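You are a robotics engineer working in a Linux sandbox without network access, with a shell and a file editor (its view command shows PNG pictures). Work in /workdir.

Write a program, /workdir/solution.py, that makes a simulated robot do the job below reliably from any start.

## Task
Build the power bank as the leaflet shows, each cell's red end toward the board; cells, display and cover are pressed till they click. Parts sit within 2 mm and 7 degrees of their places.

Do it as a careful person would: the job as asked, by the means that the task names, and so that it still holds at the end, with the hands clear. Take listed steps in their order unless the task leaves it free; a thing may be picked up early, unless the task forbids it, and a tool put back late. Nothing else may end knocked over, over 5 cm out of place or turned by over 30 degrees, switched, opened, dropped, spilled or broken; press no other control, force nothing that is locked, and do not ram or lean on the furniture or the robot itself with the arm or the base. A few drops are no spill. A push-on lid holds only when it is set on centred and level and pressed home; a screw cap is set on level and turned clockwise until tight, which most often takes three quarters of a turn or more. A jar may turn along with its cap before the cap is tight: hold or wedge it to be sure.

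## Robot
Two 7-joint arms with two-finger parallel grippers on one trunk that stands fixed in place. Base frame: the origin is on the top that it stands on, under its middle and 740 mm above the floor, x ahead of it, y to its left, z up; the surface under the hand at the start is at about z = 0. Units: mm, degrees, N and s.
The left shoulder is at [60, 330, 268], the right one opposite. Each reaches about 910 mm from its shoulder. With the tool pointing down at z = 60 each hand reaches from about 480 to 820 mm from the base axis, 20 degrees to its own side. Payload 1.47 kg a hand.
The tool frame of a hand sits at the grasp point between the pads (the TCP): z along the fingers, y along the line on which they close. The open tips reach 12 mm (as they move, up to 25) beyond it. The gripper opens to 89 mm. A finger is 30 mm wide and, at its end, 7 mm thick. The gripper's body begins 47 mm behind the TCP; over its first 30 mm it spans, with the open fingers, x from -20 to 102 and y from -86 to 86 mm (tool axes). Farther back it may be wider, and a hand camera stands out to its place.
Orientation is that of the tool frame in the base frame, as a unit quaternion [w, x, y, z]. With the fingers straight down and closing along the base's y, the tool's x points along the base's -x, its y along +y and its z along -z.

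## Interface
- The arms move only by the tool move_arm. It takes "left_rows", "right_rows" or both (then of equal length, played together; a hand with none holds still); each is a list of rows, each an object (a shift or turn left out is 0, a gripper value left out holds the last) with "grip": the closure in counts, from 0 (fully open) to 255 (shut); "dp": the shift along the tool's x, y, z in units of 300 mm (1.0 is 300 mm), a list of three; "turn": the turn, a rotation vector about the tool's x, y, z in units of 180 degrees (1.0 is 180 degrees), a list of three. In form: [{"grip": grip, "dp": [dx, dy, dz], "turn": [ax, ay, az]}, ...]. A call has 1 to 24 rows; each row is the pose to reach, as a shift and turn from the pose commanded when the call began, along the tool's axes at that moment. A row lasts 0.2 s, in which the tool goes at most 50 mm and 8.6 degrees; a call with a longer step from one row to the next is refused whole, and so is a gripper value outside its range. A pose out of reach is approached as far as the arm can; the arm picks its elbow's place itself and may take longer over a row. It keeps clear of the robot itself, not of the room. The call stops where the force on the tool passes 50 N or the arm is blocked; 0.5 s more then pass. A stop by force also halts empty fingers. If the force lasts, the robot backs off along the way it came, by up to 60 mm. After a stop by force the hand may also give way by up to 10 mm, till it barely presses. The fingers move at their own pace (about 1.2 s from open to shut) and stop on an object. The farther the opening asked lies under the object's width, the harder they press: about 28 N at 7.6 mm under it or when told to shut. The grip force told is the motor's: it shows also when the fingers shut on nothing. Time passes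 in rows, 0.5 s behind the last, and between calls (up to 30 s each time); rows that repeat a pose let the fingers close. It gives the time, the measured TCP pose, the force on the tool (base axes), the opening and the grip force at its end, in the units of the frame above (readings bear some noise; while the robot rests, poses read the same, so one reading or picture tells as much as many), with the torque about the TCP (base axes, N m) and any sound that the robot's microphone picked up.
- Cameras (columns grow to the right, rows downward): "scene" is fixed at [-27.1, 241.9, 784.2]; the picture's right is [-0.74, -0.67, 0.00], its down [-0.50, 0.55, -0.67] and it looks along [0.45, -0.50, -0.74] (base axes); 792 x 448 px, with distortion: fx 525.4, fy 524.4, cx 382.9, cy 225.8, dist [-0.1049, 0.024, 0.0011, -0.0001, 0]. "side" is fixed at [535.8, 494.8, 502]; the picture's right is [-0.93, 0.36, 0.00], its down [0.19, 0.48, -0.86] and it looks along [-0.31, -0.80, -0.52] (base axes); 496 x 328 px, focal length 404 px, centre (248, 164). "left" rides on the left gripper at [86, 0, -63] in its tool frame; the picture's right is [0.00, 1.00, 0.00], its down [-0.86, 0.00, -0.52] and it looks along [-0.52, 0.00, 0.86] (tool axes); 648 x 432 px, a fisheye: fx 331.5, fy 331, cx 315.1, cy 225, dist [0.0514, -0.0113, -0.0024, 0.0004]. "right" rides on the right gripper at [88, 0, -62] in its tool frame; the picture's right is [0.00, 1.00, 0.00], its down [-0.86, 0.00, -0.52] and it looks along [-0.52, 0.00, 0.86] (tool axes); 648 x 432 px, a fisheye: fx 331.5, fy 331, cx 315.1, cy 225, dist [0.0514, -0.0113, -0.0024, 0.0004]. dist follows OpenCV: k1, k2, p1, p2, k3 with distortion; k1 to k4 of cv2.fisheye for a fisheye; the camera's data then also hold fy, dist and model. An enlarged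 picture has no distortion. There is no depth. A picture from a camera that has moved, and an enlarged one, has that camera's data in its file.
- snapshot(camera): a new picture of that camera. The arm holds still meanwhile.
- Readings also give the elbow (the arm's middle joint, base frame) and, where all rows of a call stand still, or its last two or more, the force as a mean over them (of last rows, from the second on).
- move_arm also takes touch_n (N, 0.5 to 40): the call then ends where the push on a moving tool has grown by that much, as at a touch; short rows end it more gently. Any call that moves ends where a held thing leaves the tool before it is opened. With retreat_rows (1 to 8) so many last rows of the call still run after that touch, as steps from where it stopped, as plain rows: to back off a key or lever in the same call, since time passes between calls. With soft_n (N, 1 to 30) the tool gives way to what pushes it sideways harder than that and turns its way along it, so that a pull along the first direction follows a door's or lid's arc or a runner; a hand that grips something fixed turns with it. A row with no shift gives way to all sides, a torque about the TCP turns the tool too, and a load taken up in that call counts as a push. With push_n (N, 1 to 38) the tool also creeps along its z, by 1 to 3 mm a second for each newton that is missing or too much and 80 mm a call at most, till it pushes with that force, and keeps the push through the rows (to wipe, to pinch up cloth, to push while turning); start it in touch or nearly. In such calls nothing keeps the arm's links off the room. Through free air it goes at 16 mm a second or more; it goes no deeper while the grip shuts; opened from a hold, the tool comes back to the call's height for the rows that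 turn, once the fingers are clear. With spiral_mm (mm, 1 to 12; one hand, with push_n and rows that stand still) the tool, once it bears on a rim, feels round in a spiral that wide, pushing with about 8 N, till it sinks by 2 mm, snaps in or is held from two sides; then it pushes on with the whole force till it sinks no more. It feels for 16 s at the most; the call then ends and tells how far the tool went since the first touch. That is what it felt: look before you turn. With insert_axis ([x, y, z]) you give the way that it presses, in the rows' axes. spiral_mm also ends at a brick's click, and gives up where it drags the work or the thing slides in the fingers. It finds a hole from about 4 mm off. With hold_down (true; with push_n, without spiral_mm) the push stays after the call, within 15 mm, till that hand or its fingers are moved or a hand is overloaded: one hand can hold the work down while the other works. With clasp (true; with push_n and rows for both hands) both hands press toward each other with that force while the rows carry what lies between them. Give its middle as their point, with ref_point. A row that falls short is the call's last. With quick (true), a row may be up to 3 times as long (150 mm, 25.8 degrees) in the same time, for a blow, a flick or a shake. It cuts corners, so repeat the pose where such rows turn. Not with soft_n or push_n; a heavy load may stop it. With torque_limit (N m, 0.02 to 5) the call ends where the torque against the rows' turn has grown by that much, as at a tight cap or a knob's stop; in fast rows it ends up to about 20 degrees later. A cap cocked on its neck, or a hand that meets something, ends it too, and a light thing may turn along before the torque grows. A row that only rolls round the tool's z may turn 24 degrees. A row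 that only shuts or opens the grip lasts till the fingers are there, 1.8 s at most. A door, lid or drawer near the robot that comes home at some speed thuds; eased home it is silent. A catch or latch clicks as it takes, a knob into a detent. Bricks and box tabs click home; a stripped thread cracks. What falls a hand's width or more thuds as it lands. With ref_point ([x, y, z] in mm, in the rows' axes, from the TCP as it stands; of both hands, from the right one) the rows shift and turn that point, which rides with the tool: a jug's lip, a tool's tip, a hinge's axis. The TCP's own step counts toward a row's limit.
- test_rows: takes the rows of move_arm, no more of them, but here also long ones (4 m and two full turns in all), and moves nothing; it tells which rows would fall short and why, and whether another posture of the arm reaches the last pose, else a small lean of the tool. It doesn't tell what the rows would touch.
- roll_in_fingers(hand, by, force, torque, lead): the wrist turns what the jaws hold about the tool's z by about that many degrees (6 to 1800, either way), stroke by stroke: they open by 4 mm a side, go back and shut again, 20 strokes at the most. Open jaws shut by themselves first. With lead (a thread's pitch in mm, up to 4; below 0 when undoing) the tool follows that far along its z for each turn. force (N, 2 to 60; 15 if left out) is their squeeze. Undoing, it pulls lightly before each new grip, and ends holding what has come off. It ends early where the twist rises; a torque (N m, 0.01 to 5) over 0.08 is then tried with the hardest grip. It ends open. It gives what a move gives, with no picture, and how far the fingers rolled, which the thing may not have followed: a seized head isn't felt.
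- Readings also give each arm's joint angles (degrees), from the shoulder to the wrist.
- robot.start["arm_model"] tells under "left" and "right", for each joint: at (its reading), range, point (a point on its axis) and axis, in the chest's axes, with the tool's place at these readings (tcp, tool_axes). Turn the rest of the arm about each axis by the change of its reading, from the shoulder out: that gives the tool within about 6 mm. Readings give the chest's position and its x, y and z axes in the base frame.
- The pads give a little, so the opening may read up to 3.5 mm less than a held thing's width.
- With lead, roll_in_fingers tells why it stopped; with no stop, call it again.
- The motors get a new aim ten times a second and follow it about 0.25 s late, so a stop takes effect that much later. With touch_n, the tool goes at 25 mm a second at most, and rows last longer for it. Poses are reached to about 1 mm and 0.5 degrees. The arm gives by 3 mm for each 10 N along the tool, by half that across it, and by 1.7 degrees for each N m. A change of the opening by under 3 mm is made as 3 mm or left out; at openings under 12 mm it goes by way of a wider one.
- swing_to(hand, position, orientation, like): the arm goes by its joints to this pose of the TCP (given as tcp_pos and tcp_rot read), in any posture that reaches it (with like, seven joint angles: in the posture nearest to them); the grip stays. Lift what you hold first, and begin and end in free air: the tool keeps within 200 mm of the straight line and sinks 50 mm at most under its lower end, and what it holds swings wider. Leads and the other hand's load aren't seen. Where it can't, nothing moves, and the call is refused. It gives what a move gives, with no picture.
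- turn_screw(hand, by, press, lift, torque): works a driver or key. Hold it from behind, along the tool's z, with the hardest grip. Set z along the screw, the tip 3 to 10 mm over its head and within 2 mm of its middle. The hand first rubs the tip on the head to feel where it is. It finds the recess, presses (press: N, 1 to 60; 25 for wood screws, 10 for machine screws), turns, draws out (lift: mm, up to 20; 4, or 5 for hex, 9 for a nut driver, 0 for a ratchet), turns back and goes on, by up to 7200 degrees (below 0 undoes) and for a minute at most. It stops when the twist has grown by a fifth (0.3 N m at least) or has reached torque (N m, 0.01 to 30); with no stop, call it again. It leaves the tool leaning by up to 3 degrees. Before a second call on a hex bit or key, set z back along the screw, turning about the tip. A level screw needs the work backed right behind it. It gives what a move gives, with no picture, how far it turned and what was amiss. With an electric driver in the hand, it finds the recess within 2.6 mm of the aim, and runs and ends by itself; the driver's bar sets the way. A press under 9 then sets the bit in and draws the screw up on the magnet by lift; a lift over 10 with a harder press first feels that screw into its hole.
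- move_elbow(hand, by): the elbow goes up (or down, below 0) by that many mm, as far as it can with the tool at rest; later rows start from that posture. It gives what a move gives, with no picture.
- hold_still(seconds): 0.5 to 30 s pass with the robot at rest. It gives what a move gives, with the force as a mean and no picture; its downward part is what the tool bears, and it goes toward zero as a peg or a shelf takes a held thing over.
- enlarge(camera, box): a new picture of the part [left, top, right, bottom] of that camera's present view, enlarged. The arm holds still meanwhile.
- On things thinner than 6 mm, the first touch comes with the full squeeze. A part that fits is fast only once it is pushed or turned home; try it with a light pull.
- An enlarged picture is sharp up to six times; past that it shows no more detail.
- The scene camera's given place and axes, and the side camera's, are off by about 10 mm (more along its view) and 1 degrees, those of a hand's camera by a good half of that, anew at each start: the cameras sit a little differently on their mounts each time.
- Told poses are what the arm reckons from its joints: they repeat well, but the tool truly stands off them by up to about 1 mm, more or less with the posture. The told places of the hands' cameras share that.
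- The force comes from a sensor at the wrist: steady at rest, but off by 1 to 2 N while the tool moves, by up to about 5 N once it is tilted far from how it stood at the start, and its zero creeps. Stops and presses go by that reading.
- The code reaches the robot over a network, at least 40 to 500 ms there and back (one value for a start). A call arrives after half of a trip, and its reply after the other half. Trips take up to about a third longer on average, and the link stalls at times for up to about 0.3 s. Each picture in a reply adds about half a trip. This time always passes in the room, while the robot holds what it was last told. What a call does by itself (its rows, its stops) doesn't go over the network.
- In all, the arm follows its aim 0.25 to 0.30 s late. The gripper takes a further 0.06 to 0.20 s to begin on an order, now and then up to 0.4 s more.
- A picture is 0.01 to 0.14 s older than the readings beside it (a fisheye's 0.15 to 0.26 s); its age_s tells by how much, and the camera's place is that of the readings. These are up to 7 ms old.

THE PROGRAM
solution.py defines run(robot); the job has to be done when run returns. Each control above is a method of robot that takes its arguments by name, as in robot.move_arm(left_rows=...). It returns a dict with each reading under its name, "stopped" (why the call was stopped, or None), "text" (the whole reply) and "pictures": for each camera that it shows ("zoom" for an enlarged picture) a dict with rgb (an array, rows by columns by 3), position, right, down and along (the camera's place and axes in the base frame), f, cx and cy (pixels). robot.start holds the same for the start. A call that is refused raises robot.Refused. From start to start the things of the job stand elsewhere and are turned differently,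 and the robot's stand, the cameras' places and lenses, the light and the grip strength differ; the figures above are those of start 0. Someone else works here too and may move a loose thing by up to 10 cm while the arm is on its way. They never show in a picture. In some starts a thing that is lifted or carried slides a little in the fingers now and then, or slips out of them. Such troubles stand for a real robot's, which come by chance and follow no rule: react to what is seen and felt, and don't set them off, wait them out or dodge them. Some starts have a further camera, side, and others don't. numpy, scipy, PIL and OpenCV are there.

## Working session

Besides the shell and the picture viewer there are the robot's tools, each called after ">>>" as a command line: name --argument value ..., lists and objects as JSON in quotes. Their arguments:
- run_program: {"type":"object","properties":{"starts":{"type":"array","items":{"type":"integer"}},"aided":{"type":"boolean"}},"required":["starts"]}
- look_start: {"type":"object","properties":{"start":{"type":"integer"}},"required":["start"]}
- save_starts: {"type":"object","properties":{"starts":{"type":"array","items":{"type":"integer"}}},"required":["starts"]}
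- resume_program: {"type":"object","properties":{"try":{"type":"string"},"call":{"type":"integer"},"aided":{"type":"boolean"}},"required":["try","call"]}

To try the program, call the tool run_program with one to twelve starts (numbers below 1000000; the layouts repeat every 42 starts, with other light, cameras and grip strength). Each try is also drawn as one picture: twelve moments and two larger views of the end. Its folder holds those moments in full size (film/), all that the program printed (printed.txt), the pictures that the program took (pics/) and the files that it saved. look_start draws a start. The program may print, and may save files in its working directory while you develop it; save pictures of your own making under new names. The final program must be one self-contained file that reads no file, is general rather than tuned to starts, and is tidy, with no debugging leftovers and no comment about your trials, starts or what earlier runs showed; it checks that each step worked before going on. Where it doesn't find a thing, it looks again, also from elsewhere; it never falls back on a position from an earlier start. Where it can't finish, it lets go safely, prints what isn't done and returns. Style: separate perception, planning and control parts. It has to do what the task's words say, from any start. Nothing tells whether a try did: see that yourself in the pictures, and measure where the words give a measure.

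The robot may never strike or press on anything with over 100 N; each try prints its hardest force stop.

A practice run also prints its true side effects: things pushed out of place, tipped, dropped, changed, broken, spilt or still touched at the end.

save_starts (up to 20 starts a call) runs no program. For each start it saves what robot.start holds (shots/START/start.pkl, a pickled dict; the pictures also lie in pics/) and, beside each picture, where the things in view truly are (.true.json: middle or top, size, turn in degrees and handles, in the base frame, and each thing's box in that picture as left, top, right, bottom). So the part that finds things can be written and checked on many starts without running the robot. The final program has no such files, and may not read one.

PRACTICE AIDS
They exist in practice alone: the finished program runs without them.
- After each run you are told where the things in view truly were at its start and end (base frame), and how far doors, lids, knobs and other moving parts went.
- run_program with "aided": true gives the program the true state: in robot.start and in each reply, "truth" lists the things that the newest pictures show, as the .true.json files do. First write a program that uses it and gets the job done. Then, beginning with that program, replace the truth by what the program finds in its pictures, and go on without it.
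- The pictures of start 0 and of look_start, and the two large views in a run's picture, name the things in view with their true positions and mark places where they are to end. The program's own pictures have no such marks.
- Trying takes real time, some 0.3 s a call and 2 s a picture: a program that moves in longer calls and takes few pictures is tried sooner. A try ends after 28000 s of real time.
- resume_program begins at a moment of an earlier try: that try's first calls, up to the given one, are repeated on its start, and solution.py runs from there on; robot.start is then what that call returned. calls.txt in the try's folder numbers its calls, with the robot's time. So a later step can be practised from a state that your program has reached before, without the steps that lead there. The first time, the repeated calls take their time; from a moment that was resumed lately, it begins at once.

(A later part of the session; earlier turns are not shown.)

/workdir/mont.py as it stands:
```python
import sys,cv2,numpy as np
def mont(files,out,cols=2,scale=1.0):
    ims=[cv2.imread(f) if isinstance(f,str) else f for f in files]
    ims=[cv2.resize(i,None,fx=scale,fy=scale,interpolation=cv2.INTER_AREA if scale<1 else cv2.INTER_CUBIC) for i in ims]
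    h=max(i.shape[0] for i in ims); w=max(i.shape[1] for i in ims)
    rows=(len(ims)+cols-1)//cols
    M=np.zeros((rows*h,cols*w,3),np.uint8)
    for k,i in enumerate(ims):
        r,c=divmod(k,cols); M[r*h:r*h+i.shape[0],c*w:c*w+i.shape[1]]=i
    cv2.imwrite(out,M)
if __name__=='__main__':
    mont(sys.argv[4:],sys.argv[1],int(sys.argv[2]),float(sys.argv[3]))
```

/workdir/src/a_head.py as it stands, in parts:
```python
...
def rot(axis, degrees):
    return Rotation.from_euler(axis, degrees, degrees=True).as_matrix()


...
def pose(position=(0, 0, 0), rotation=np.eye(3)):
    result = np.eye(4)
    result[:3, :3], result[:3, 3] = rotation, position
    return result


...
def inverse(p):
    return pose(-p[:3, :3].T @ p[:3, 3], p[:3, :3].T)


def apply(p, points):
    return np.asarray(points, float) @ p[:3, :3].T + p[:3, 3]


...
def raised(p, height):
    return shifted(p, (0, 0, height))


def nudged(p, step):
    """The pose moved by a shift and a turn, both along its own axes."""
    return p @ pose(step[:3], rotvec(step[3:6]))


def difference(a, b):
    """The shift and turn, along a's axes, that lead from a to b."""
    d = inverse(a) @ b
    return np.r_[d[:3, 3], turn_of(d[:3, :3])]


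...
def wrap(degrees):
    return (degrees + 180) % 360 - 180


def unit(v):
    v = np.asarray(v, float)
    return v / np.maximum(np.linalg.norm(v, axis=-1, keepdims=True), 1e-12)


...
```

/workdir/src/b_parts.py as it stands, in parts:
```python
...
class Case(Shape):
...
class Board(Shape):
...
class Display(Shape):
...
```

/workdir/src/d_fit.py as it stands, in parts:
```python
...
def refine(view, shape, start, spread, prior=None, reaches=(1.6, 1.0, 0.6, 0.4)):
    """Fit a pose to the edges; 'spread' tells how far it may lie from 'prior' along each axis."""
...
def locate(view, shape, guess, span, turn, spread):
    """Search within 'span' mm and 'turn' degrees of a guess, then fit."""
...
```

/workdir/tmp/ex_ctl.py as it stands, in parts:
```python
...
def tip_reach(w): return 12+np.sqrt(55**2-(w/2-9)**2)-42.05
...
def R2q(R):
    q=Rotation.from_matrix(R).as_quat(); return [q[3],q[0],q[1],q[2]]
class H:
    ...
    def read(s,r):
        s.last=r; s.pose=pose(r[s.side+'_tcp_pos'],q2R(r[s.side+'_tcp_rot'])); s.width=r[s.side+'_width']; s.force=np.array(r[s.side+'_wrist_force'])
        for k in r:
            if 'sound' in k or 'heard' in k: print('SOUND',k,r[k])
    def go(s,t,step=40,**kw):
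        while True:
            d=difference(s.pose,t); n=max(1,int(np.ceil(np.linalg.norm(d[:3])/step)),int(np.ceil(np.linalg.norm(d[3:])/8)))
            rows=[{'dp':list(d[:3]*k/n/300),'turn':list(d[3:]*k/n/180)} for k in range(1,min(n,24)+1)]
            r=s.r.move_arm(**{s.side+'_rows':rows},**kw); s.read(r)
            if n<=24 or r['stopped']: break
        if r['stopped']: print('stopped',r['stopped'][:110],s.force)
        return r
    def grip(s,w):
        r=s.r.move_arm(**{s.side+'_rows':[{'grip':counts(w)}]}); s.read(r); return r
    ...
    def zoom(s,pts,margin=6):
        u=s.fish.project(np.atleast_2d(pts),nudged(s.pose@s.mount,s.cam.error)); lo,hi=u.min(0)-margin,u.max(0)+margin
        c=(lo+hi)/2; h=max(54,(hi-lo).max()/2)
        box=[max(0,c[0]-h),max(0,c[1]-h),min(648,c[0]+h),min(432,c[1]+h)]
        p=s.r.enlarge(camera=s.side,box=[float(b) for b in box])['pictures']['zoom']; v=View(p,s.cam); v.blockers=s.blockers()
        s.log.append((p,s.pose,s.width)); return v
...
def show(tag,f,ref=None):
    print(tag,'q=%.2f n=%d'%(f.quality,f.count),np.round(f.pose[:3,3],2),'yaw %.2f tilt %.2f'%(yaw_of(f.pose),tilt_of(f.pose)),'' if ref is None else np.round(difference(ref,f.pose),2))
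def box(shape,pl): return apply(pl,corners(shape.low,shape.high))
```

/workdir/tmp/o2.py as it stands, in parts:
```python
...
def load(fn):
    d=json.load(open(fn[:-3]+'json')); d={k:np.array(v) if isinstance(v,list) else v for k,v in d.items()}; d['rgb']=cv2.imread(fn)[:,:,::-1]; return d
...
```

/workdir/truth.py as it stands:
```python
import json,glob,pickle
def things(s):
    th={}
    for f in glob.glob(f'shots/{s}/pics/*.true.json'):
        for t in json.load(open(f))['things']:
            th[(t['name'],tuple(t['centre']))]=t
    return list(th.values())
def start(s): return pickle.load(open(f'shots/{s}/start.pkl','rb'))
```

View /workdir/tmp/a.png

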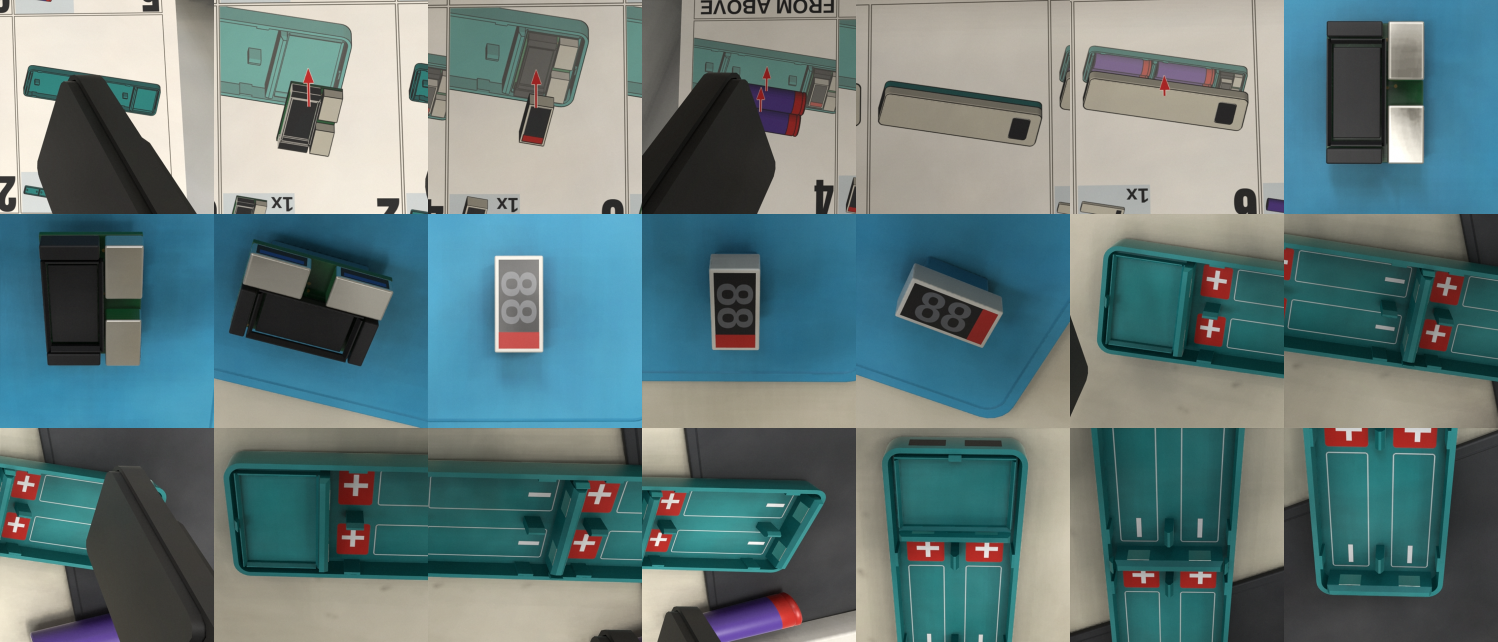

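View /workdir/tmp/b.png

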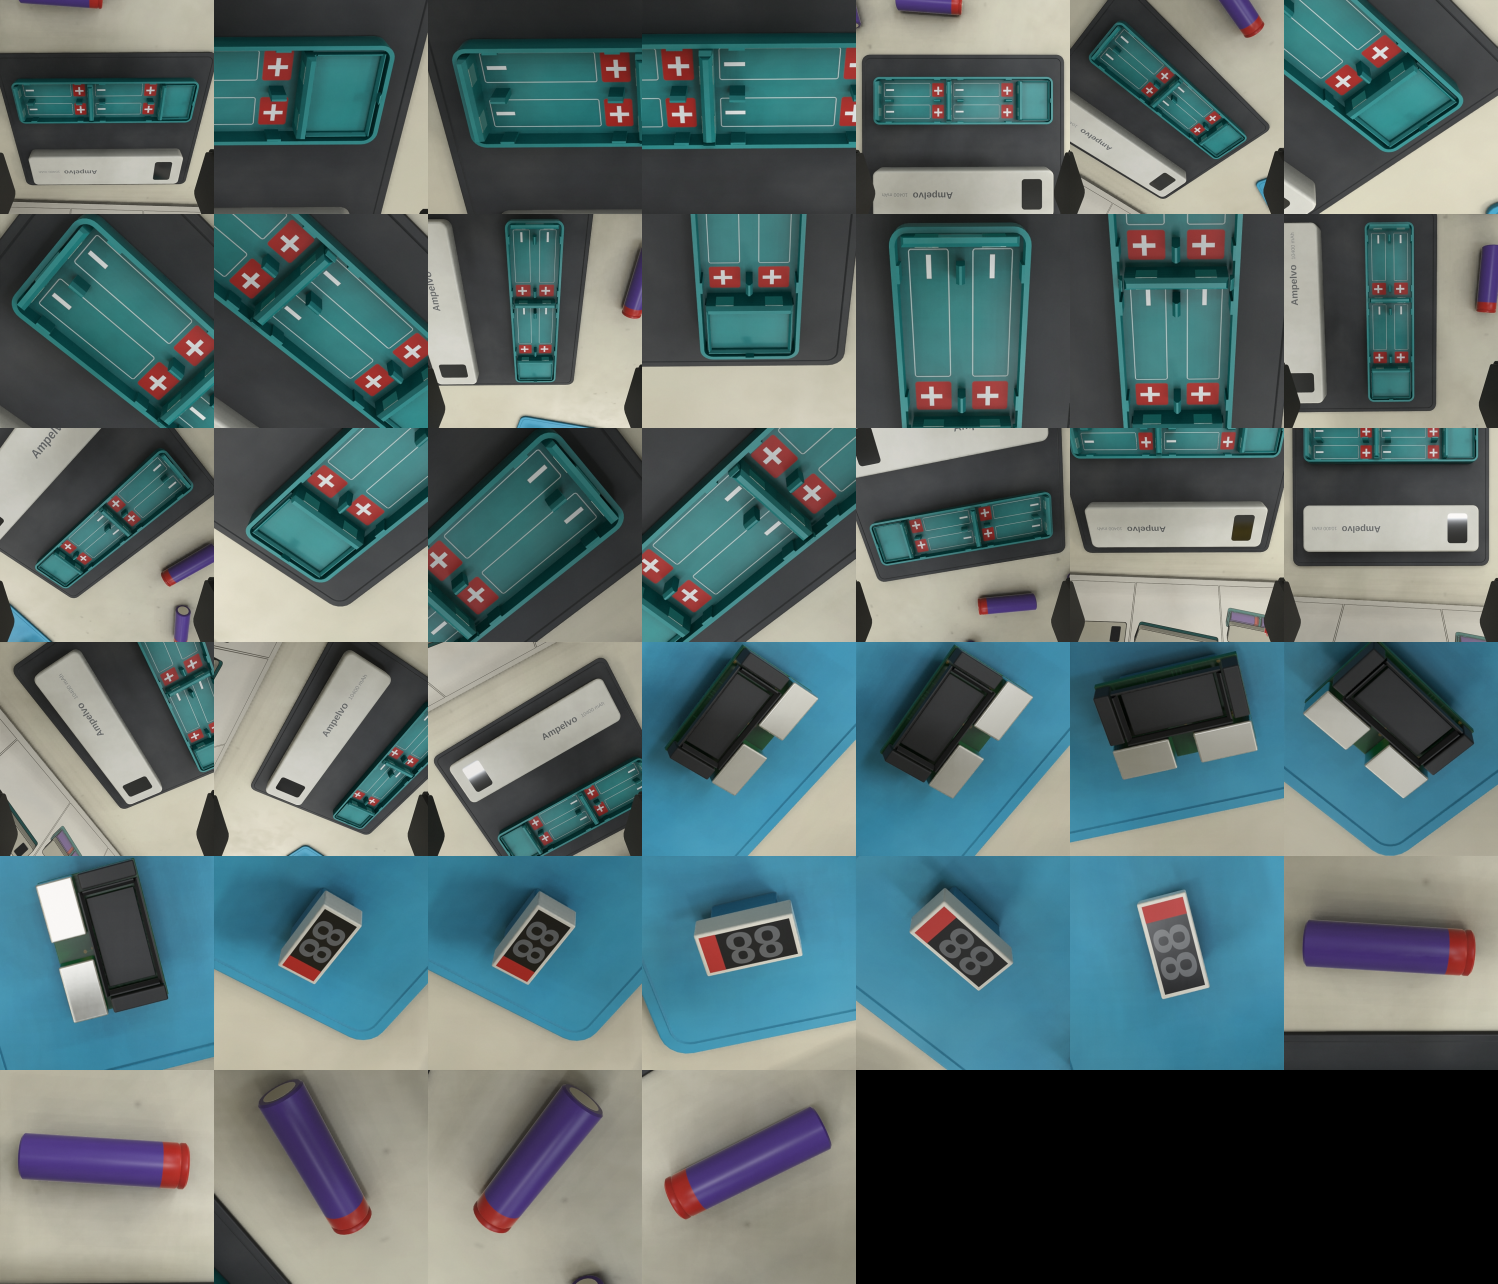

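```bash
cd /workdir; cat runs/008_start23/printed.txt | head -30; python3 - <<'E'
from truth import *
d=start(23)
for s in ('left','right'):
    print(s,d['arm_model'][s]); print(d[s+'_joint angles'], d[s+'_elbow'])
print(d['chest position'],d['chest axes']); print(d.keys()); print(d['text'])
E
```

```text
case q=0.97 n=739 [ 363.08 -140.11    5.66] yaw -89.67 tilt 0.05 
case q=0.98 n=583 [ 363.05 -140.87    4.98] yaw -89.65 tilt 0.26 
case q=0.98 n=583 [ 362.56 -140.25    5.34] yaw -89.79 tilt 0.15 
case q=0.97 n=643 [ 366.08 -137.91    4.03] yaw -89.80 tilt 0.33 
stopped stopped in row 9 (right hand): the arm was blocked (forearm on something outside); the commanded pose is now t [-0.1 -0.1 -0.1]
case q=0.97 n=739 [ 364.63 -134.37    5.7 ] yaw -89.69 tilt 0.05 
case q=0.93 n=629 [ 360.65 -132.05    3.6 ] yaw -89.77 tilt 0.29 
case q=0.98 n=591 [ 365.98 -135.39    4.27] yaw -89.63 tilt 0.08 
stopped stopped in row 4 (right hand): the arm was blocked (forearm on something outside); the commanded pose is now t [-0.3 -0.3  0.3]
case q=0.98 n=648 [ 365.74 -136.03    4.82] yaw -89.72 tilt 0.26 
[ 0.96  2.54  3.45 -0.14  0.03  0.18] 0.7299389265705473 [ 361.77 -136.57    2.56] -89.87453655154036 0.009229843086704896
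re q=0.97 n=739 [ 362.   -136.22    3.13] yaw -89.84 tilt 0.11 [-0.35  0.23  0.57 -0.05  0.09  0.04]
re q=0.99 n=561 [ 361.98 -136.71    2.57] yaw -89.82 tilt 0.19 [0.14 0.21 0.01 0.18 0.04 0.06]
re q=0.99 n=585 [ 361.5  -136.62    2.7 ] yaw -89.95 tilt 0.16 [ 0.05 -0.27  0.14 -0.16  0.03 -0.08]
re q=0.97 n=643 [ 361.7  -136.62    2.67] yaw -89.94 tilt 0.16 [ 0.05 -0.07  0.11  0.14 -0.09 -0.07]
re q=0.97 n=739 [ 361.77 -136.45    2.52] yaw -89.86 tilt 0.10 [-0.12 -0.   -0.04 -0.09 -0.06  0.01]
re q=0.93 n=629 [ 361.72 -136.49    2.22] yaw -89.91 tilt 0.14 [-0.08 -0.05 -0.34  0.02  0.12 -0.04]
re q=0.98 n=591 [ 361.71 -136.46    2.17] yaw -89.79 tilt 0.12 [-0.11 -0.06 -0.39 -0.12 -0.02  0.08]
re q=0.98 n=648 [ 361.8  -137.13    2.56] yaw -89.88 tilt 0.14 [ 0.56  0.03  0.    0.11 -0.1  -0.01]
[0, 0, -10] meas-cmd [1.4 0.8 1.6] [ 0.34  0.11 -0.  ] case [-0.86  1.57 -0.45]
[0, 0, 10] meas-cmd [0.7 1.  0.9] [ 0.34  0.11 -0.  ] case [-0.61  1.3  -0.61]
[0.6, 0, 0] meas-cmd [1.2 1.1 0.9] [ 0.34  0.11 -0.  ] case [-0.73  1.45 -0.96]
[0.6, 0, 0] meas-cmd [0.7 1.1 0.9] [ 0.34  0.11 -0.  ] case [-0.72  1.41 -0.93]
[-1, 0, 0] meas-cmd [1.7 1.1 0.9] [ 0.34  0.11 -0.  ] case [-0.72  1.43 -0.93]
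[0, 1, 0] meas-cmd [1.6 1.3 1.9] [ 0.34  0.11 -0.  ] case [-0.52  1.32 -0.68]
[0, -2, 0] meas-cmd [1.3 0.7 1.6] [ 0.34  0.11 -0.  ] case [-0.51  1.44 -0.6 ]
[0, 0, -2] meas-cmd [1.5 1.  1.4] [ 0.34  0.11 -0.  ] case [-0.51  1.39 -0.26]
[0, 0, -2] meas-cmd [1.2 1.  1.3] [ 0.34  0.11 -0.  ] case [-0.5   1.44 -0.38]
[0, 0, -2] meas-cmd [1.1 1.1 1.4] [ 0.34  0.11 -0.  ] case [-0.59  1.4  -0.61]
[0, 0, -1] meas-cmd [1.2 1.1 1.4] [ 0.34  0.11 -0.  ] case [-0.72  1.44 -0.78]
left {'at': [40.44, -7.83, 0.79, 113.98, 0.08, 73.81, -138.81], 'range': [[-175.0, 175.0], [-116.0, 118.0], [-175.0, 175.0], [-3.0, 181.0], [-175.0, 175.0], [-95.0, 178.0], [-175.0, 175.0]], 'point': [[60.0, 330.0, 0.0], [60.0, 330.0, 0.0], [29.6, 355.9, 290.3], [68.7, 321.6, 297.5], [332.4, 90.6, 276.6], [332.4, 90.6, 276.6], [389.7, 40.5, 179.7]], 'axis': [[0.0, 0.0, -1.0], [0.6487, 0.7611, 0.0], [0.1036, -0.0883, -0.9907], [0.659, 0.7521, 0.0019], [-0.7228, 0.6326, 0.2782], [0.6588, 0.7524, 0.0006], [-0.0009, 0.0, 1.0]], 'slides': [False, False, False, False, False, False, False], 'tcp': [389.8, 40.5, 29.9], 'tool_axes': [[-1.0, 0.0003, -0.0009], [0.0003, 1.0, 0.0], [0.0009, 0.0, -1.0]]}
[40.4, -7.8, 0.8, 114.0, 0.1, 73.8, -138.8] [69.1, 321.9, 565.0]
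right {'at': [-53.19, -35.67, 39.86, 124.39, 21.95, 84.84, 158.84], 'range': [[-175.0, 175.0], [-116.0, 118.0], [-175.0, 175.0], [-3.0, 181.0], [-175.0, 175.0], [-95.0, 178.0], [-175.0, 175.0]], 'point': [[60.0, -330.0, 0.0], [60.0, -330.0, 0.0], [-42.4, -193.2, 238.1], [4.2, -199.2, 261.6], [338.9, -297.4, 302.5], [338.9, -297.4, 302.5], [409.8, -324.9, 205.6]], 'axis': [[0.0, 0.0, 1.0], [0.8007, 0.5991, 0.0], [-0.3494, 0.4669, 0.8124], [0.3027, 0.8767, -0.3737], [0.9291, -0.3589, -0.0893], [0.3602, 0.9329, -0.0016], [0.0, -0.0017, -1.0]], 'slides': [False, False, False, False, False, False, False], 'tcp': [409.8, -325.1, 55.8], 'tool_axes': [[-1.0, -0.0008, 0.0], [-0.0008, 1.0, -0.0017], [0.0, -0.0017, -1.0]]}
[-53.2, -35.7, 39.9, 124.4, 21.9, 84.8, 158.8] [4.0, -199.1, 530.0]
[0.1, 0.1, 268.1] [[1.0, 0.0, 0.0], [0.0, 1.0, 0.0], [0.0, 0.0, 1.0]]
dict_keys(['stopped', 'text', 'clock', 'left_tcp_pos', 'left_tcp_rot', 'left_wrist_force', 'left_torque', 'left_width', 'left_finger_force', 'left_joint angles', 'left_elbow', 'right_tcp_pos', 'right_tcp_rot', 'right_wrist_force', 'right_torque', 'right_width', 'right_finger_force', 'right_joint angles', 'right_elbow', 'chest position', 'chest axes', 'pictures', 'arm_model'])
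clock: 0.0
left_tcp_pos: [389.7, 40.5, 297.6]
left_tcp_rot: [0.001, 0.0, 1.0, 0.0]
left_wrist_force: [0.0, 0.0, 0.0]
left_torque: [0.0, 0.0, 0.0]
left_width: 88.8
left_finger_force: 0.1
left_joint angles: [40.4, -7.8, 0.8, 114.0, 0.1, 73.8, -138.8]
left_elbow: [69.1, 321.9, 565.0]
right_tcp_pos: [409.7, -325.2, 323.9]
right_tcp_rot: [0.0, 0.0, 1.0, -0.001]
right_wrist_force: [0.0, 0.0, 0.0]
right_torque: [0.0, 0.0, 0.0]
right_width: 88.8
right_finger_force: 0.1
right_joint angles: [-53.2, -35.7, 39.9, 124.4, 21.9, 84.8, 158.8]
right_elbow: [4.0, -199.1, 530.0]
chest position: [0.1, 0.1, 268.1]
chest axes: [[1.0, 0.0, 0.0], [0.0, 1.0, 0.0], [0.0, 0.0, 1.0]]
```

```bash
cd /workdir; cat > src/f_arm.py <<'E'


# ======================================================================== planning

class Arm:
    """Kinematics of one arm. Joint angles come in batches, one posture a row."""

    def __init__(self, start, side):
        model = start['arm_model'][side]
        chest = pose(start['chest position'], np.array(start['chest axes']).T)
        points, axes = apply(chest, model['point']), unit(model['axis']) @ chest[:3, :3].T
        tool = chest @ pose(model['tcp'], Rotation.from_matrix(np.array(model['tool_axes']).T).as_matrix())
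        self.limits = np.array(model['range'], float)
        self._set_chain(points, axes, tool)
        links = self.links(-np.array([model['at']], float))[0]
        self._set_chain(np.array([apply(link, p) for link, p in zip(links, points)]),
                        np.array([link[:3, :3] @ a for link, a in zip(links, axes)]), links[6] @ tool)
        self.shoulder = self.points[0]
        self.signs = np.sign(self.axes[:, 1] + self.axes[:, 2])

    def _set_chain(self, points, axes, tool):
        self.points, self.axes, self.tool = points, axes, tool
        self._twists = np.zeros((7, 4, 4))
        for twist, p, (x, y, z) in zip(self._twists, points, axes):
            twist[:3, :3] = (0, -z, y), (z, 0, -x), (-y, x, 0)
            twist[:3, 3] = -twist[:3, :3] @ p
        self._squares = self._twists @ self._twists

    def links(self, angles):
        """How each link has moved from where it is when all joints read zero."""
        a = np.radians(angles)[..., None, None]
        result = np.eye(4) + np.sin(a) * self._twists + (1 - np.cos(a)) * self._squares
        for joint in range(1, 7):
            result[:, joint] = result[:, joint - 1] @ result[:, joint]
        return result

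    def tools(self, angles):
        return self.links(angles)[:, 6] @ self.tool

    def step(self, angles, targets, damping=1e-4):
        """One least joint step toward the tool poses, as the arm takes it; and the gaps before it."""
        links = self.links(angles)
        tools = links[:, 6] @ self.tool
        axes = np.einsum('njab,jb->nja', links[..., :3, :3], self.axes)
        points = np.einsum('njab,jb->nja', links[..., :3, :3], self.points) + links[..., :3, 3]
        slopes = np.concatenate([np.cross(axes, tools[:, None, :3, 3] - points) / 300, axes], axis=2)
        turns = Rotation.from_matrix(targets[:, :3, :3] @ tools[:, :3, :3].transpose(0, 2, 1)).as_rotvec()
        gaps = np.c_[(targets[:, :3, 3] - tools[:, :3, 3]) / 300, turns]
        normal = slopes.transpose(0, 2, 1) @ slopes + damping * np.eye(6)
        change = np.degrees(slopes @ np.linalg.solve(normal, gaps[..., None]))[..., 0]
        change *= 30 / np.maximum(np.abs(change).max(axis=1, keepdims=True), 30)
        return angles + change, 300 * np.linalg.norm(gaps, axis=1)

    def solve(self, seeds, targets, rounds=25):
        """Postures near the seeds that reach the tool poses, and which of them do."""
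        angles = np.array(seeds, float)
        targets = np.broadcast_to(targets, (len(angles), 4, 4))
        for _ in range(rounds):
            angles, gaps = self.step(angles, targets, 2e-3)
            angles[:, ::2] = wrap(angles[:, ::2])
        return angles, gaps < 0.5

    def room_to_limits(self, angles):
        return np.minimum(angles - self.limits[:, 0], self.limits[:, 1] - angles).min(axis=-1)
E
cat src/a_head.py src/f_arm.py > tmp/m.py; cat >> tmp/m.py <<'E'
import sys; sys.path.insert(0,'.')
from truth import *
import time
np.set_printoptions(suppress=True,precision=1,linewidth=150)
d=start(23)
for s in ('left','right'):
    A=Arm(d,s); print(A.points,A.axes,A.tool,A.signs); q=np.array([d[s+'_joint angles']]); print(A.tools(q)[0],d[s+'_tcp_pos'])
DOWN=np.diag([-1.,1,-1])
t=time.time(); q,ok=A.solve([[14,-20,0,130,0,70,100]],pose([380,-250,200],rot('z',90)@DOWN)); print(q,ok,time.time()-t)
t=time.time(); q,ok=A.solve(np.tile([[14,-20,0,130,0,70,100]],(200,1)),pose([380,-250,200],rot('z',90)@DOWN)); print(time.time()-t)
E
python3 tmp/m.py; ls runs/008_start23 runs/008_start23/film; cat runs/008_start23/pics/008_zoom.json
```

```text
[[  60.1  330.1  268.1]
 [  60.1  330.1  268.1]
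 [  60.1  330.1  561.1]
 [ 112.6  330.1  561.2]
 [  35.2  330.1  903.7]
 [  35.2  330.1  903.7]
 [ -40.9  330.1 1000.7]] [[ 0.  0. -1.]
 [ 0.  1. -0.]
 [-0.  0. -1.]
 [ 0.  1.  0.]
 [-0.  0. -1.]
 [-0.  1.  0.]
 [-0.  0. -1.]] [[  -1.     0.     0.   -40.9]
 [  -0.    -1.    -0.   330.1]
 [   0.    -0.     1.  1150.5]
 [   0.     0.     0.     1. ]] [-1.  1. -1.  1. -1.  1. -1.]
[[ -1.   -0.    0.  390. ]
 [ -0.    1.    0.   40.7]
 [ -0.    0.   -1.  297.6]
 [  0.    0.    0.    1. ]] [389.7, 40.5, 297.6]
[[  60.1 -329.9  268.1]
 [  60.1 -329.9  268.1]
 [  60.1 -329.9  561.2]
 [ 112.7 -329.9  561.2]
 [  35.2 -329.9  903.7]
 [  35.2 -329.9  903.7]
 [ -40.8 -329.9 1000.7]] [[ 0.  0.  1.]
 [ 0.  1.  0.]
 [-0. -0.  1.]
 [ 0.  1.  0.]
 [-0. -0.  1.]
 [ 0.  1.  0.]
 [-0. -0.  1.]] [[  -1.    -0.    -0.   -40.8]
 [   0.    -1.    -0.  -329.9]
 [  -0.    -0.     1.  1150.5]
 [   0.     0.     0.     1. ]] [1. 1. 1. 1. 1. 1. 1.]
[[  -1.    -0.     0.   409.9]
 [  -0.     1.    -0.  -325.1]
 [  -0.    -0.    -1.   323.9]
 [   0.     0.     0.     1. ]] [409.7, -325.2, 323.9]
[[ 13.5 -25.8   0.5 146.5   0.3  59.3 103.8]] [ True] 0.0034644603729248047
0.02332925796508789
runs/008_start23:
calls.txt
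film
film.png
pics
printed.txt
solution.py
state.pkl

runs/008_start23/film:
00_0s.png
01_6s.png
02_12s.png
03_12s.png
04_18s.png
05_25s.png
06_31s.png
07_36s.png
08_42s.png
09_42s.png
10_47s.png
11_52s.pngcat: runs/008_start23/pics/008_zoom.json: No such file or directory
```

```bash
cd /workdir; cat src/a_head.py src/b_parts.py src/d_fit.py src/f_arm.py > tmp/m.py; cat >> tmp/m.py <<'E'
import sys; sys.path.insert(0,'.')
from truth import *
np.set_printoptions(suppress=True,precision=0,linewidth=150)
d=start(23); A=Arm(d,'right'); DOWN=np.diag([-1.,1,-1])
err,case,T,log=pickle.load(open('runs/008_start23/state.pkl','rb'))
cur=pose([380,-250,200],rot('z',90)@DOWN)
q,ok=A.solve([[14,-20,0,130,0,70,100]],cur)
for p,ps,w in log[:9]:
    df=difference(cur,ps)
    for s in np.linspace(0,1,20):
        for k in range(2): q,g=A.step(q,nudged(cur,s*df)[None])
    cur=ps; L=A.links(q)[0]
    print(q[0],'elbow',apply(L[3],A.points[3]),'axis',(L[3][:3,:3]@A.axes[3]*100),'wrist',apply(L[5],A.points[5]))
E
python3 tmp/m.py
```

```text
[ 19.  -6.  21. 138. -12.  59. 136.] elbow [  70. -307.  565.] axis [-64.  77.  -4.] wrist [ 310. -117.  393.]
[ 15.   8.  18. 123. -18.  61. 134.] elbow [ 141. -291.  552.] axis [-55.  84.   4.] wrist [ 399. -114.  392.]
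[ 25. -20.  25. 150.  -3.  60. 140.] elbow [  -1. -334.  559.] axis [-74.  65. -15.] wrist [ 221. -119.  393.]
[ 27. -11.   1. 145.   1.  46.  57.] elbow [  58. -330.  566.] axis [-47.  88.  -0.] wrist [ 324. -191.  384.]
[ 33. -34.   0. 174. -16.  14.  28.] elbow [ -39. -394.  541.] axis [-55.  83.  -0.] wrist [ 193. -242.  325.]
[ 64. -12. -28. 144.  -7.  46. -48.] elbow [  76. -353.  565.] axis [-60.  79.   9.] wrist [ 306. -157.  384.]
[ 53. -10. -10. 146. -16.  37.  55.] elbow [  67. -336.  566.] axis [-69.  73.   3.] wrist [ 277. -130.  373.]
[ 44. -27. -20. 160. -22.  38.  42.] elbow [   9. -404.  552.] axis [-44.  89.  15.] wrist [ 266. -246.  371.]
[ 55.  -3. -23. 152.  -2.  31.  34.] elbow [  96. -315.  563.] axis [-53.  85.   2.] wrist [ 300. -181.  311.]
```

```bash
cd /workdir; cat >> tmp/ex_ctl.py <<'E'
def swing(h,arm,t,seed):
    q,ok=arm.solve([seed],t); assert ok[0]
    h.read(h.r.swing_to(hand=h.side,position=list(t[:3,3]),orientation=R2q(t[:3,:3]),like=list(q[0])))
    print('swing',np.round(q[0]),h.last[h.side+'_joint angles'])
def tool_at(part,point,flip,w):
    t=part@pose(point,rot('z',180*flip)@DOWN); return nudged(t,[0,0,-tip_reach(w),0,0,0])
def txt(r,n=300):
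    print('   |',[l for l in r['text'].split('\n') if not any(l.startswith(k) for k in ('left_','right_','chest','clock'))],[k for k in r if not any(k.startswith(j) for j in ('left_','right_','chest','clock','text','stopped','pictures','truth'))])
def tr(r,name):
    for t in r.get('truth',[]):
        if name in t['name']: print('   truth',t['name'],t['centre'],t['yaw'],t['tilt'],t['foot_top_z'])
def pic(h,pts,m=8):
    v=h.zoom(pts,m); return v
def press(h,depth,force,step=2):
    n=int(np.ceil(depth/step)); r=h.r.move_arm(**{h.side+'_rows':[{'dp':[0,0,depth*k/n/300]} for k in range(1,n+1)]},touch_n=force); h.read(r); return r
E
cat > ex.py <<'E'
def run(robot):
    L=H(robot,'left'); A=H(robot,'right'); arm=Arm(robot.start,'right')
    L.go(pose([330,420,330],rot('z',10)@DOWN))
    err,case,T,_=pickle.load(open('/workdir/runs/008_start23/state.pkl','rb')); A.cam.error=err
    CS,B,D=Case(),Board(),Display()
    board=T['charger board'][0]
    g=tool_at(board,(-3,0,2.5),0,36)
    swing(A,arm,raised(g,90),[20,0,30,110,0,70,0]); A.grip(50)
    A.go(raised(g,35)); v=pic(A,box(B,board)); f=locate(v,B,board,3,4,(5,5,.3,.1,.1,5)); show('board',f); board=f.pose
    g=tool_at(board,(-3,0,2.5),0,36); A.go(raised(g,10)); A.go(g); print('at',np.round(difference(g,A.pose),2))
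    r=A.grip(26); txt(r); print(A.width,r['right_finger_force'],A.force)
    v=pic(A,box(B,board)); show('held0',locate(v,B,board,2,3,(3,3,1,1,1,5)),board)
    rel=inverse(A.pose)@board
    A.go(raised(A.pose,40)); v=pic(A,box(B,A.pose@rel)); show('held1',locate(v,B,A.pose@rel,2,3,(3,3,1,1,1,5)),A.pose@rel)
    seat=case@Case.BOARD_SEAT; t=seat@inverse(rel)
    A.go(raised(t,40)); v=pic(A,box(CS,case)); f=refine(v,CS,case,(3,3,.5,.1,.1,2)); show('case',f,case); case=f.pose
    v=pic(A,box(B,A.pose@rel)); show('held2',locate(v,B,A.pose@rel,2,3,(3,3,1,1,1,5)),A.pose@rel)
    seat=case@Case.BOARD_SEAT; t=seat@inverse(rel)
    A.go(raised(t,9)); print('above',np.round(difference(t,A.pose),2)); pic(A,box(B,seat),15)
    r=press(A,12,4); txt(r); print('down',np.round(difference(t,A.pose),2),A.force); pic(A,box(B,seat),15)
    r=A.grip(44); txt(r); A.go(raised(t,35)); v=pic(A,box(B,seat),15); show('seated',locate(v,B,seat,2,3,(3,3,1,1,1,5)),seat)
    r=robot.snapshot(camera='right'); tr(r,'board'); tr(r,'case')
    pickle.dump((A.cam.error,case,T,A.log),open('state.pkl','wb'))
E
cat > build_ex.sh <<'E'
cat src/a_head.py src/b_parts.py src/d_fit.py src/f_arm.py tmp/ex_ctl.py ex.py > solution.py
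E
sh build_ex.sh
```

```text
(no output)
```

>>> run_program --starts '[23]' --aided true

```text
start 23: the program ran to its end; ended at 27 s after 24 calls; force stops 0; side effects: none; picture: runs/009_start23/film.png
truly, at the start (base frame, mm): power bank case middle [362.0, -138.0, 10.0], turned -90.0 degrees; charger board middle [288.0, 98.0, 14.0], turned -106.0 degrees; purple cell middle [182.0, -104.0, 9.0], turned -38.0 degrees; purple cell middle [255.0, -258.0, 9.0], turned 15.0 degrees; purple cell middle [264.0, -171.0, 9.0], turned -94.0 degrees; purple cell middle [436.0, -391.0, 11.0], turned -151.0 degrees; charge display middle [359.0, 78.0, 14.0], turned -106.0 degrees; power bank cover middle [454.0, -138.0, 10.0], turned -90.0 degrees; small parts mat middle [321.0, 88.0, 5.0], turned -106.0 degrees; cell mat middle [384.0, -332.0, 4.0], turned -97.0 degrees; scrap tray middle [399.0, 213.0, 11.0], turned -90.0 degrees; power bank leaflet middle [631.0, -91.0, 133.0], turned -93.0 degrees; black work mat middle [404.0, -138.0, 2.0], turned -90.0 degrees; phone cover middle [369.0, 398.0, 29.0], turned -90.0 degrees
truly, at the end (base frame, mm): power bank case middle [362.0, -138.0, 10.0], turned -90.0 degrees; charger board middle [362.0, -67.0, 14.0], turned -90.0 degrees; purple cell middle [182.0, -104.0, 9.0], turned -38.0 degrees; purple cell middle [255.0, -258.0, 9.0], turned 15.0 degrees; purple cell middle [264.0, -171.0, 9.0], turned -94.0 degrees; purple cell middle [436.0, -391.0, 11.0], turned -151.0 degrees; charge display middle [359.0, 78.0, 14.0], turned -106.0 degrees; power bank cover middle [454.0, -138.0, 10.0], turned -90.0 degrees; black work mat middle [404.0, -138.0, 2.0], turned -90.0 degrees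; small parts mat middle [321.0, 88.0, 5.0], turned -106.0 degrees; power bank leaflet middle [631.0, -91.0, 133.0], turned -93.0 degrees; cell mat middle [384.0, -332.0, 4.0], turned -97.0 degrees; scrap tray middle [399.0, 213.0, 11.0], turned -90.0 degrees; phone cover middle [369.0, 398.0, 29.0], turned -90.0 degrees; blue battery middle [429.0, 590.0, 14.0], turned -90.0 degrees; green parts mat middle [389.0, 590.0, 5.0], turned -90.0 degrees
swing [ 28.  13.  36. 121. -10.  48.  -5.] [27.6, 13.2, 35.9, 121.1, -10.5, 48.7, -4.4]
board q=0.95 n=198 [286.82  98.47   8.41] yaw -105.77 tilt 0.07 
at [-0.16 -0.81  0.42 -0.15 -0.04 -0.24]
   | ["right joints allow a turn about the tool's z of: [230.0, -200.0]"] ["right joints allow a turn about the tool's z of"]
36.0 26.0 [ 0.6 -0.3  0.1]
held0 q=0.93 n=122 [285.33  98.02   8.3 ] yaw -105.19 tilt 0.70 [ 0.83 -1.31 -0.1  -0.33 -0.69  0.58]
held1 q=0.91 n=124 [285.89  98.67  48.99] yaw -105.32 tilt 3.53 [ 0.13 -0.82  0.78 -0.42 -3.57  0.43]
case q=0.67 n=517 [ 361.26 -136.26    2.1 ] yaw -89.94 tilt 0.04 [-0.31 -0.51 -0.46  0.03  0.02 -0.06]
held2 q=0.92 n=121 [360.91 -65.08  50.33] yaw -89.67 tilt 3.61 [-0.02 -1.32  0.62 -0.4  -3.54  0.24]
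above [ 0.85  0.22 -8.88  0.09 -0.07  0.14]
   | ["right joints allow a turn about the tool's z of: [220.0, -170.0]", "stopped in row 6 (right hand): the force on the tool changed by as much as was asked; the commanded pose now lies on the row's line, as far along as the tool got"] ["right joints allow a turn about the tool's z of"]
down [ 0.75  0.1  -2.68  0.09 -0.07 -0.02] [ 0.1 -1.   1. ]
   | ["right joints allow a turn about the tool's z of: [220.0, -170.0]"] ["right joints allow a turn about the tool's z of"]
seated q=0.93 n=198 [360.77 -65.5    8.16] yaw -91.11 tilt 1.14 [ 0.79 -0.42 -0.48 -1.09  0.4  -1.17]
   truth charger board [362.0, -67.0, 14.0] -90.0 0 [10.0, 17.0]
   truth power bank case [362.0, -138.0, 10.0] -90.0 0 [3.0, 16.0]
```

```bash
cd /workdir; python3 mont.py tmp/a.png 4 0.6 runs/009_start23/pics/*zoom.png; cat runs/009_start23/calls.txt | tail -3
```

```text
22 25.4 s move_arm
23 25.6 s enlarge
24 26.3 s snapshot
```

View /workdir/tmp/a.png

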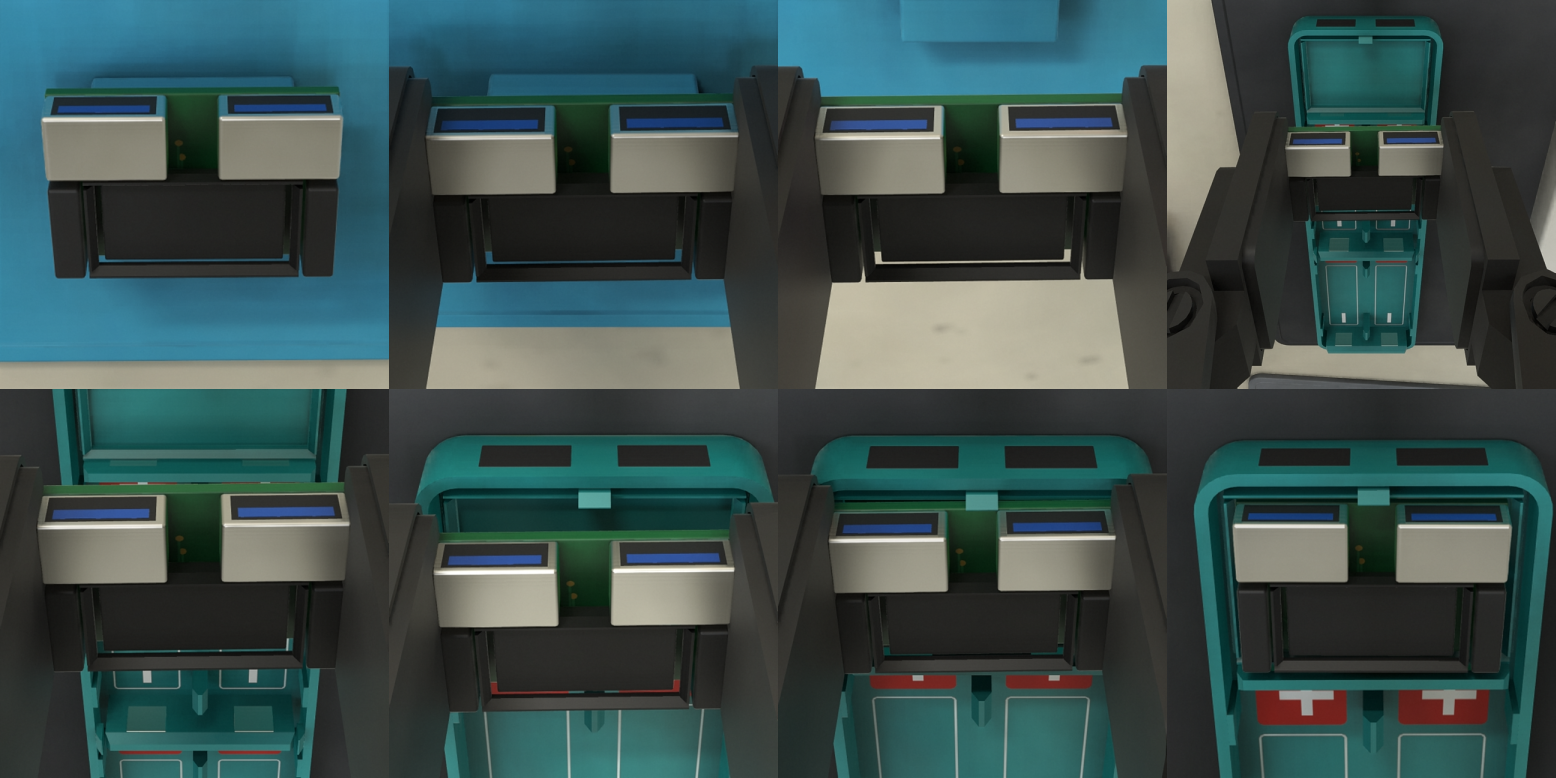

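```bash
cd /workdir; cat > ex.py <<'E'
def run(robot):
    A=H(robot,'right'); arm=Arm(pickle.load(open('/workdir/shots/23/start.pkl','rb')),'right')
    err,case,T,_=pickle.load(open('/workdir/runs/009_start23/state.pkl','rb')); A.cam.error=err
    CS,B,D=Case(),Board(),Display()
    disp=T['charge display'][0]
    g=tool_at(disp,(0,0,4),0,24); A.grip(38)
    A.go(raised(g,35)); v=pic(A,box(D,disp)); f=locate(v,D,disp,3,4,(5,5,.3,.1,.1,5)); show('disp',f); disp=f.pose
    g=tool_at(disp,(0,0,4),0,24); A.go(raised(g,10)); A.go(g); print('at',np.round(difference(g,A.pose),2))
    r=A.grip(14); print(A.width,r['right_finger_force'],A.force)
    v=pic(A,box(D,disp)); show('held0',locate(v,D,disp,2,3,(3,3,1,1,1,5)),disp)
    rel=inverse(A.pose)@disp
    A.go(raised(A.pose,40)); v=pic(A,box(D,A.pose@rel)); f=locate(v,D,A.pose@rel,2,3,(3,3,.3,1,1,5)); show('held1',f,A.pose@rel); rel=inverse(A.pose)@f.pose
    seat=case@Case.BOARD_SEAT@Board.DISPLAY_SEAT; t=seat@inverse(rel)
    A.go(raised(t,30)); v=pic(A,box(CS,case)); f=refine(v,CS,case,(3,3,.5,.1,.1,2)); show('case',f,case); case=f.pose
    seat=case@Case.BOARD_SEAT@Board.DISPLAY_SEAT; t=seat@inverse(rel)
    A.go(raised(t,9)); print('above',np.round(difference(t,A.pose),2)); pic(A,box(B,seat),15)
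    r=press(A,12,4); txt(r); print('down',np.round(difference(t,A.pose),2),A.force); pic(A,box(B,seat),15)
    r=A.grip(32); txt(r); A.go(raised(t,25)); v=pic(A,box(B,seat),15); show('set',locate(v,D,seat,2,3,(3,3,3,1,1,5)),seat)
    r=robot.snapshot(camera='right'); tr(r,'display')
    A.grip(0); p=tool_at(seat,(0,0,8),0,0); A.go(raised(p,8))
    for F in (3,8,15,25):
        r=press(A,12,F); txt(r); print('press',F,np.round(difference(p,A.pose),2),A.force)
    A.go(raised(p,25)); A.grip(32); v=pic(A,box(B,seat),15); show('seated',locate(v,D,seat,2,3,(3,3,3,1,1,5)),seat)
    r=robot.snapshot(camera='right'); tr(r,'display'); tr(r,'board')
    pickle.dump((A.cam.error,case,T,A.log),open('state.pkl','wb'))
E
sh build_ex.sh
```

```text
(no output)
```

>>> resume_program --try "009_start23" --call 24 --aided true

```text
start 23: the program ran to its end; ended at 57 s after 30 calls; force stops 0; side effects: none; picture: runs/010_start23/film.png
truly, at the start (base frame, mm): power bank case middle [362.0, -138.0, 10.0], turned -90.0 degrees; charger board middle [288.0, 98.0, 14.0], turned -106.0 degrees; purple cell middle [182.0, -104.0, 9.0], turned -38.0 degrees; purple cell middle [255.0, -258.0, 9.0], turned 15.0 degrees; purple cell middle [264.0, -171.0, 9.0], turned -94.0 degrees; purple cell middle [436.0, -391.0, 11.0], turned -151.0 degrees; charge display middle [359.0, 78.0, 14.0], turned -106.0 degrees; power bank cover middle [454.0, -138.0, 10.0], turned -90.0 degrees; small parts mat middle [321.0, 88.0, 5.0], turned -106.0 degrees; cell mat middle [384.0, -332.0, 4.0], turned -97.0 degrees; scrap tray middle [399.0, 213.0, 11.0], turned -90.0 degrees; power bank leaflet middle [631.0, -91.0, 133.0], turned -93.0 degrees; black work mat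 middle [404.0, -138.0, 2.0], turned -90.0 degrees; phone cover middle [369.0, 398.0, 29.0], turned -90.0 degrees
truly, at the end (base frame, mm): power bank case middle [363.0, -137.0, 10.0], turned -91.0 degrees; charger board middle [364.0, -66.0, 14.0], turned -91.0 degrees; purple cell middle [182.0, -104.0, 9.0], turned -38.0 degrees; purple cell middle [255.0, -258.0, 9.0], turned 15.0 degrees; purple cell middle [264.0, -171.0, 9.0], turned -94.0 degrees; purple cell middle [436.0, -391.0, 11.0], turned -151.0 degrees; charge display middle [364.0, -70.0, 19.0], turned -90.0 degrees; power bank cover middle [454.0, -138.0, 10.0], turned -90.0 degrees; black work mat middle [404.0, -138.0, 2.0], turned -90.0 degrees; small parts mat middle [321.0, 88.0, 5.0], turned -106.0 degrees; power bank leaflet middle [631.0, -91.0, 133.0], turned -93.0 degrees; cell mat middle [384.0, -332.0, 4.0], turned -97.0 degrees; scrap tray middle [399.0, 213.0, 11.0], turned -90.0 degrees; phone cover middle [369.0, 398.0, 29.0], turned -90.0 degrees; blue battery middle [429.0, 590.0, 14.0], turned -90.0 degrees; green parts mat middle [389.0, 590.0, 5.0], turned -90.0 degrees
 1.21 -1.35 -1.86  0.18]
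case q=0.94 n=312 [ 361.67 -136.02    1.87] yaw -89.90 tilt 0.06 [-0.24  0.41 -0.23  0.02  0.02  0.04]
above [ 0.43  0.73 -8.46  0.31 -0.22  0.32]
   | ["right joints allow a turn about the tool's z of: [220.0, -170.0]", "stopped in row 5 (right hand): the force on the tool changed by as much as was asked; the commanded pose now lies on the row's line, as far along as the tool got"] ["right joints allow a turn about the tool's z of"]
down [ 0.76  0.49 -3.65 -0.09 -0.14  0.23] [-0.7 -0.5  1.2]
   | ["right joints allow a turn about the tool's z of: [220.0, -170.0]"] ["right joints allow a turn about the tool's z of"]
set q=0.99 n=212 [362.93 -69.85  14.8 ] yaw -89.61 tilt 0.24 [0.57 1.39 2.37 0.18 0.04 0.29]
   truth charge display [363.0, -71.0, 20.0] -90.0 0 [16.0, 24.0]
   | ["right joints allow a turn about the tool's z of: [220.0, -170.0]", "stopped in row 4 (right hand): the force on the tool changed by as much as was asked; the commanded pose now lies on the row's line, as far along as the tool got"] ["right joints allow a turn about the tool's z of"]
press 3 [-0.59  0.49 -3.77  0.04 -0.04 -0.06] [-0.4 -0.8  1.1]
   | ["right joints allow a turn about the tool's z of: [220.0, -170.0]", "stopped in row 4 (right hand): the force on the tool changed by as much as was asked; the commanded pose now lies on the row's line, as far along as the tool got"] ["right joints allow a turn about the tool's z of"]
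press 8 [-0.19  0.89 -3.67  0.04 -0.04 -0.06] [-0.8 -0.7  2.2]
SOUND heard snap
   | ["right joints allow a turn about the tool's z of: [220.0, -170.0]", 'heard: snap', "stopped in row 6 (right hand): the force on the tool changed by as much as was asked; the commanded pose now lies on the row's line, as far along as the tool got"] ["right joints allow a turn about the tool's z of", 'heard']
press 15 [ 0.21  0.19 -2.57 -0.12 -0.04 -0.06] [ 0.2 -0.8  2.9]
   | ["right joints allow a turn about the tool's z of: [220.0, -170.0]", "stopped in row 6 (right hand): the force on the tool changed by as much as was asked; the commanded pose now lies on the row's line, as far along as the tool got"] ["right joints allow a turn about the tool's z of"]
press 25 [ 0.51  0.19 -2.47 -0.12 -0.04 -0.06] [-0.9 -1.2  4.3]
seated q=0.94 n=212 [363.34 -68.9   13.45] yaw -89.98 tilt 0.21 [-0.38  1.8   1.02  0.13  0.08 -0.07]
   truth charge display [364.0, -70.0, 19.0] -90.0 0 [15.0, 23.0]
   truth charger board [364.0, -66.0, 14.0] -91.0 0 [10.0, 17.0]
```

```bash
cd /workdir; head -8 runs/010_start23/printed.txt; python3 mont.py tmp/a.png 4 0.6 runs/010_start23/pics/*zoom.png; cat runs/010_start23/calls.txt | tail -3
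```

```text
disp q=1.00 n=212 [358.12  79.03   8.97] yaw -105.68 tilt 0.04 
at [ 0.32  0.11 -0.36 -0.38  0.1  -0.4 ]
24.0 24.9 [ 0.1 -0.5  0.3]
held0 q=1.00 n=166 [357.87  79.27   9.13] yaw -105.24 tilt 0.59 [-0.16 -0.3   0.16 -0.59 -0.13  0.44]
held1 q=0.80 n=166 [358.17  79.78  50.38] yaw -105.48 tilt 2.15 [-0.95 -0.36  1.21 -1.35 -1.86  0.18]
case q=0.94 n=312 [ 361.67 -136.02    1.87] yaw -89.90 tilt 0.06 [-0.24  0.41 -0.23  0.02  0.02  0.04]
above [ 0.43  0.73 -8.46  0.31 -0.22  0.32]
   | ["right joints allow a turn about the tool's z of: [220.0, -170.0]", "stopped in row 5 (right hand): the force on the tool changed by as much as was asked; the commanded pose now lies on the row's line, as far along as the tool got"] ["right joints allow a turn about the tool's z of"]
52 56.5 s move_arm
53 56.8 s enlarge
54 57.2 s snapshot
```

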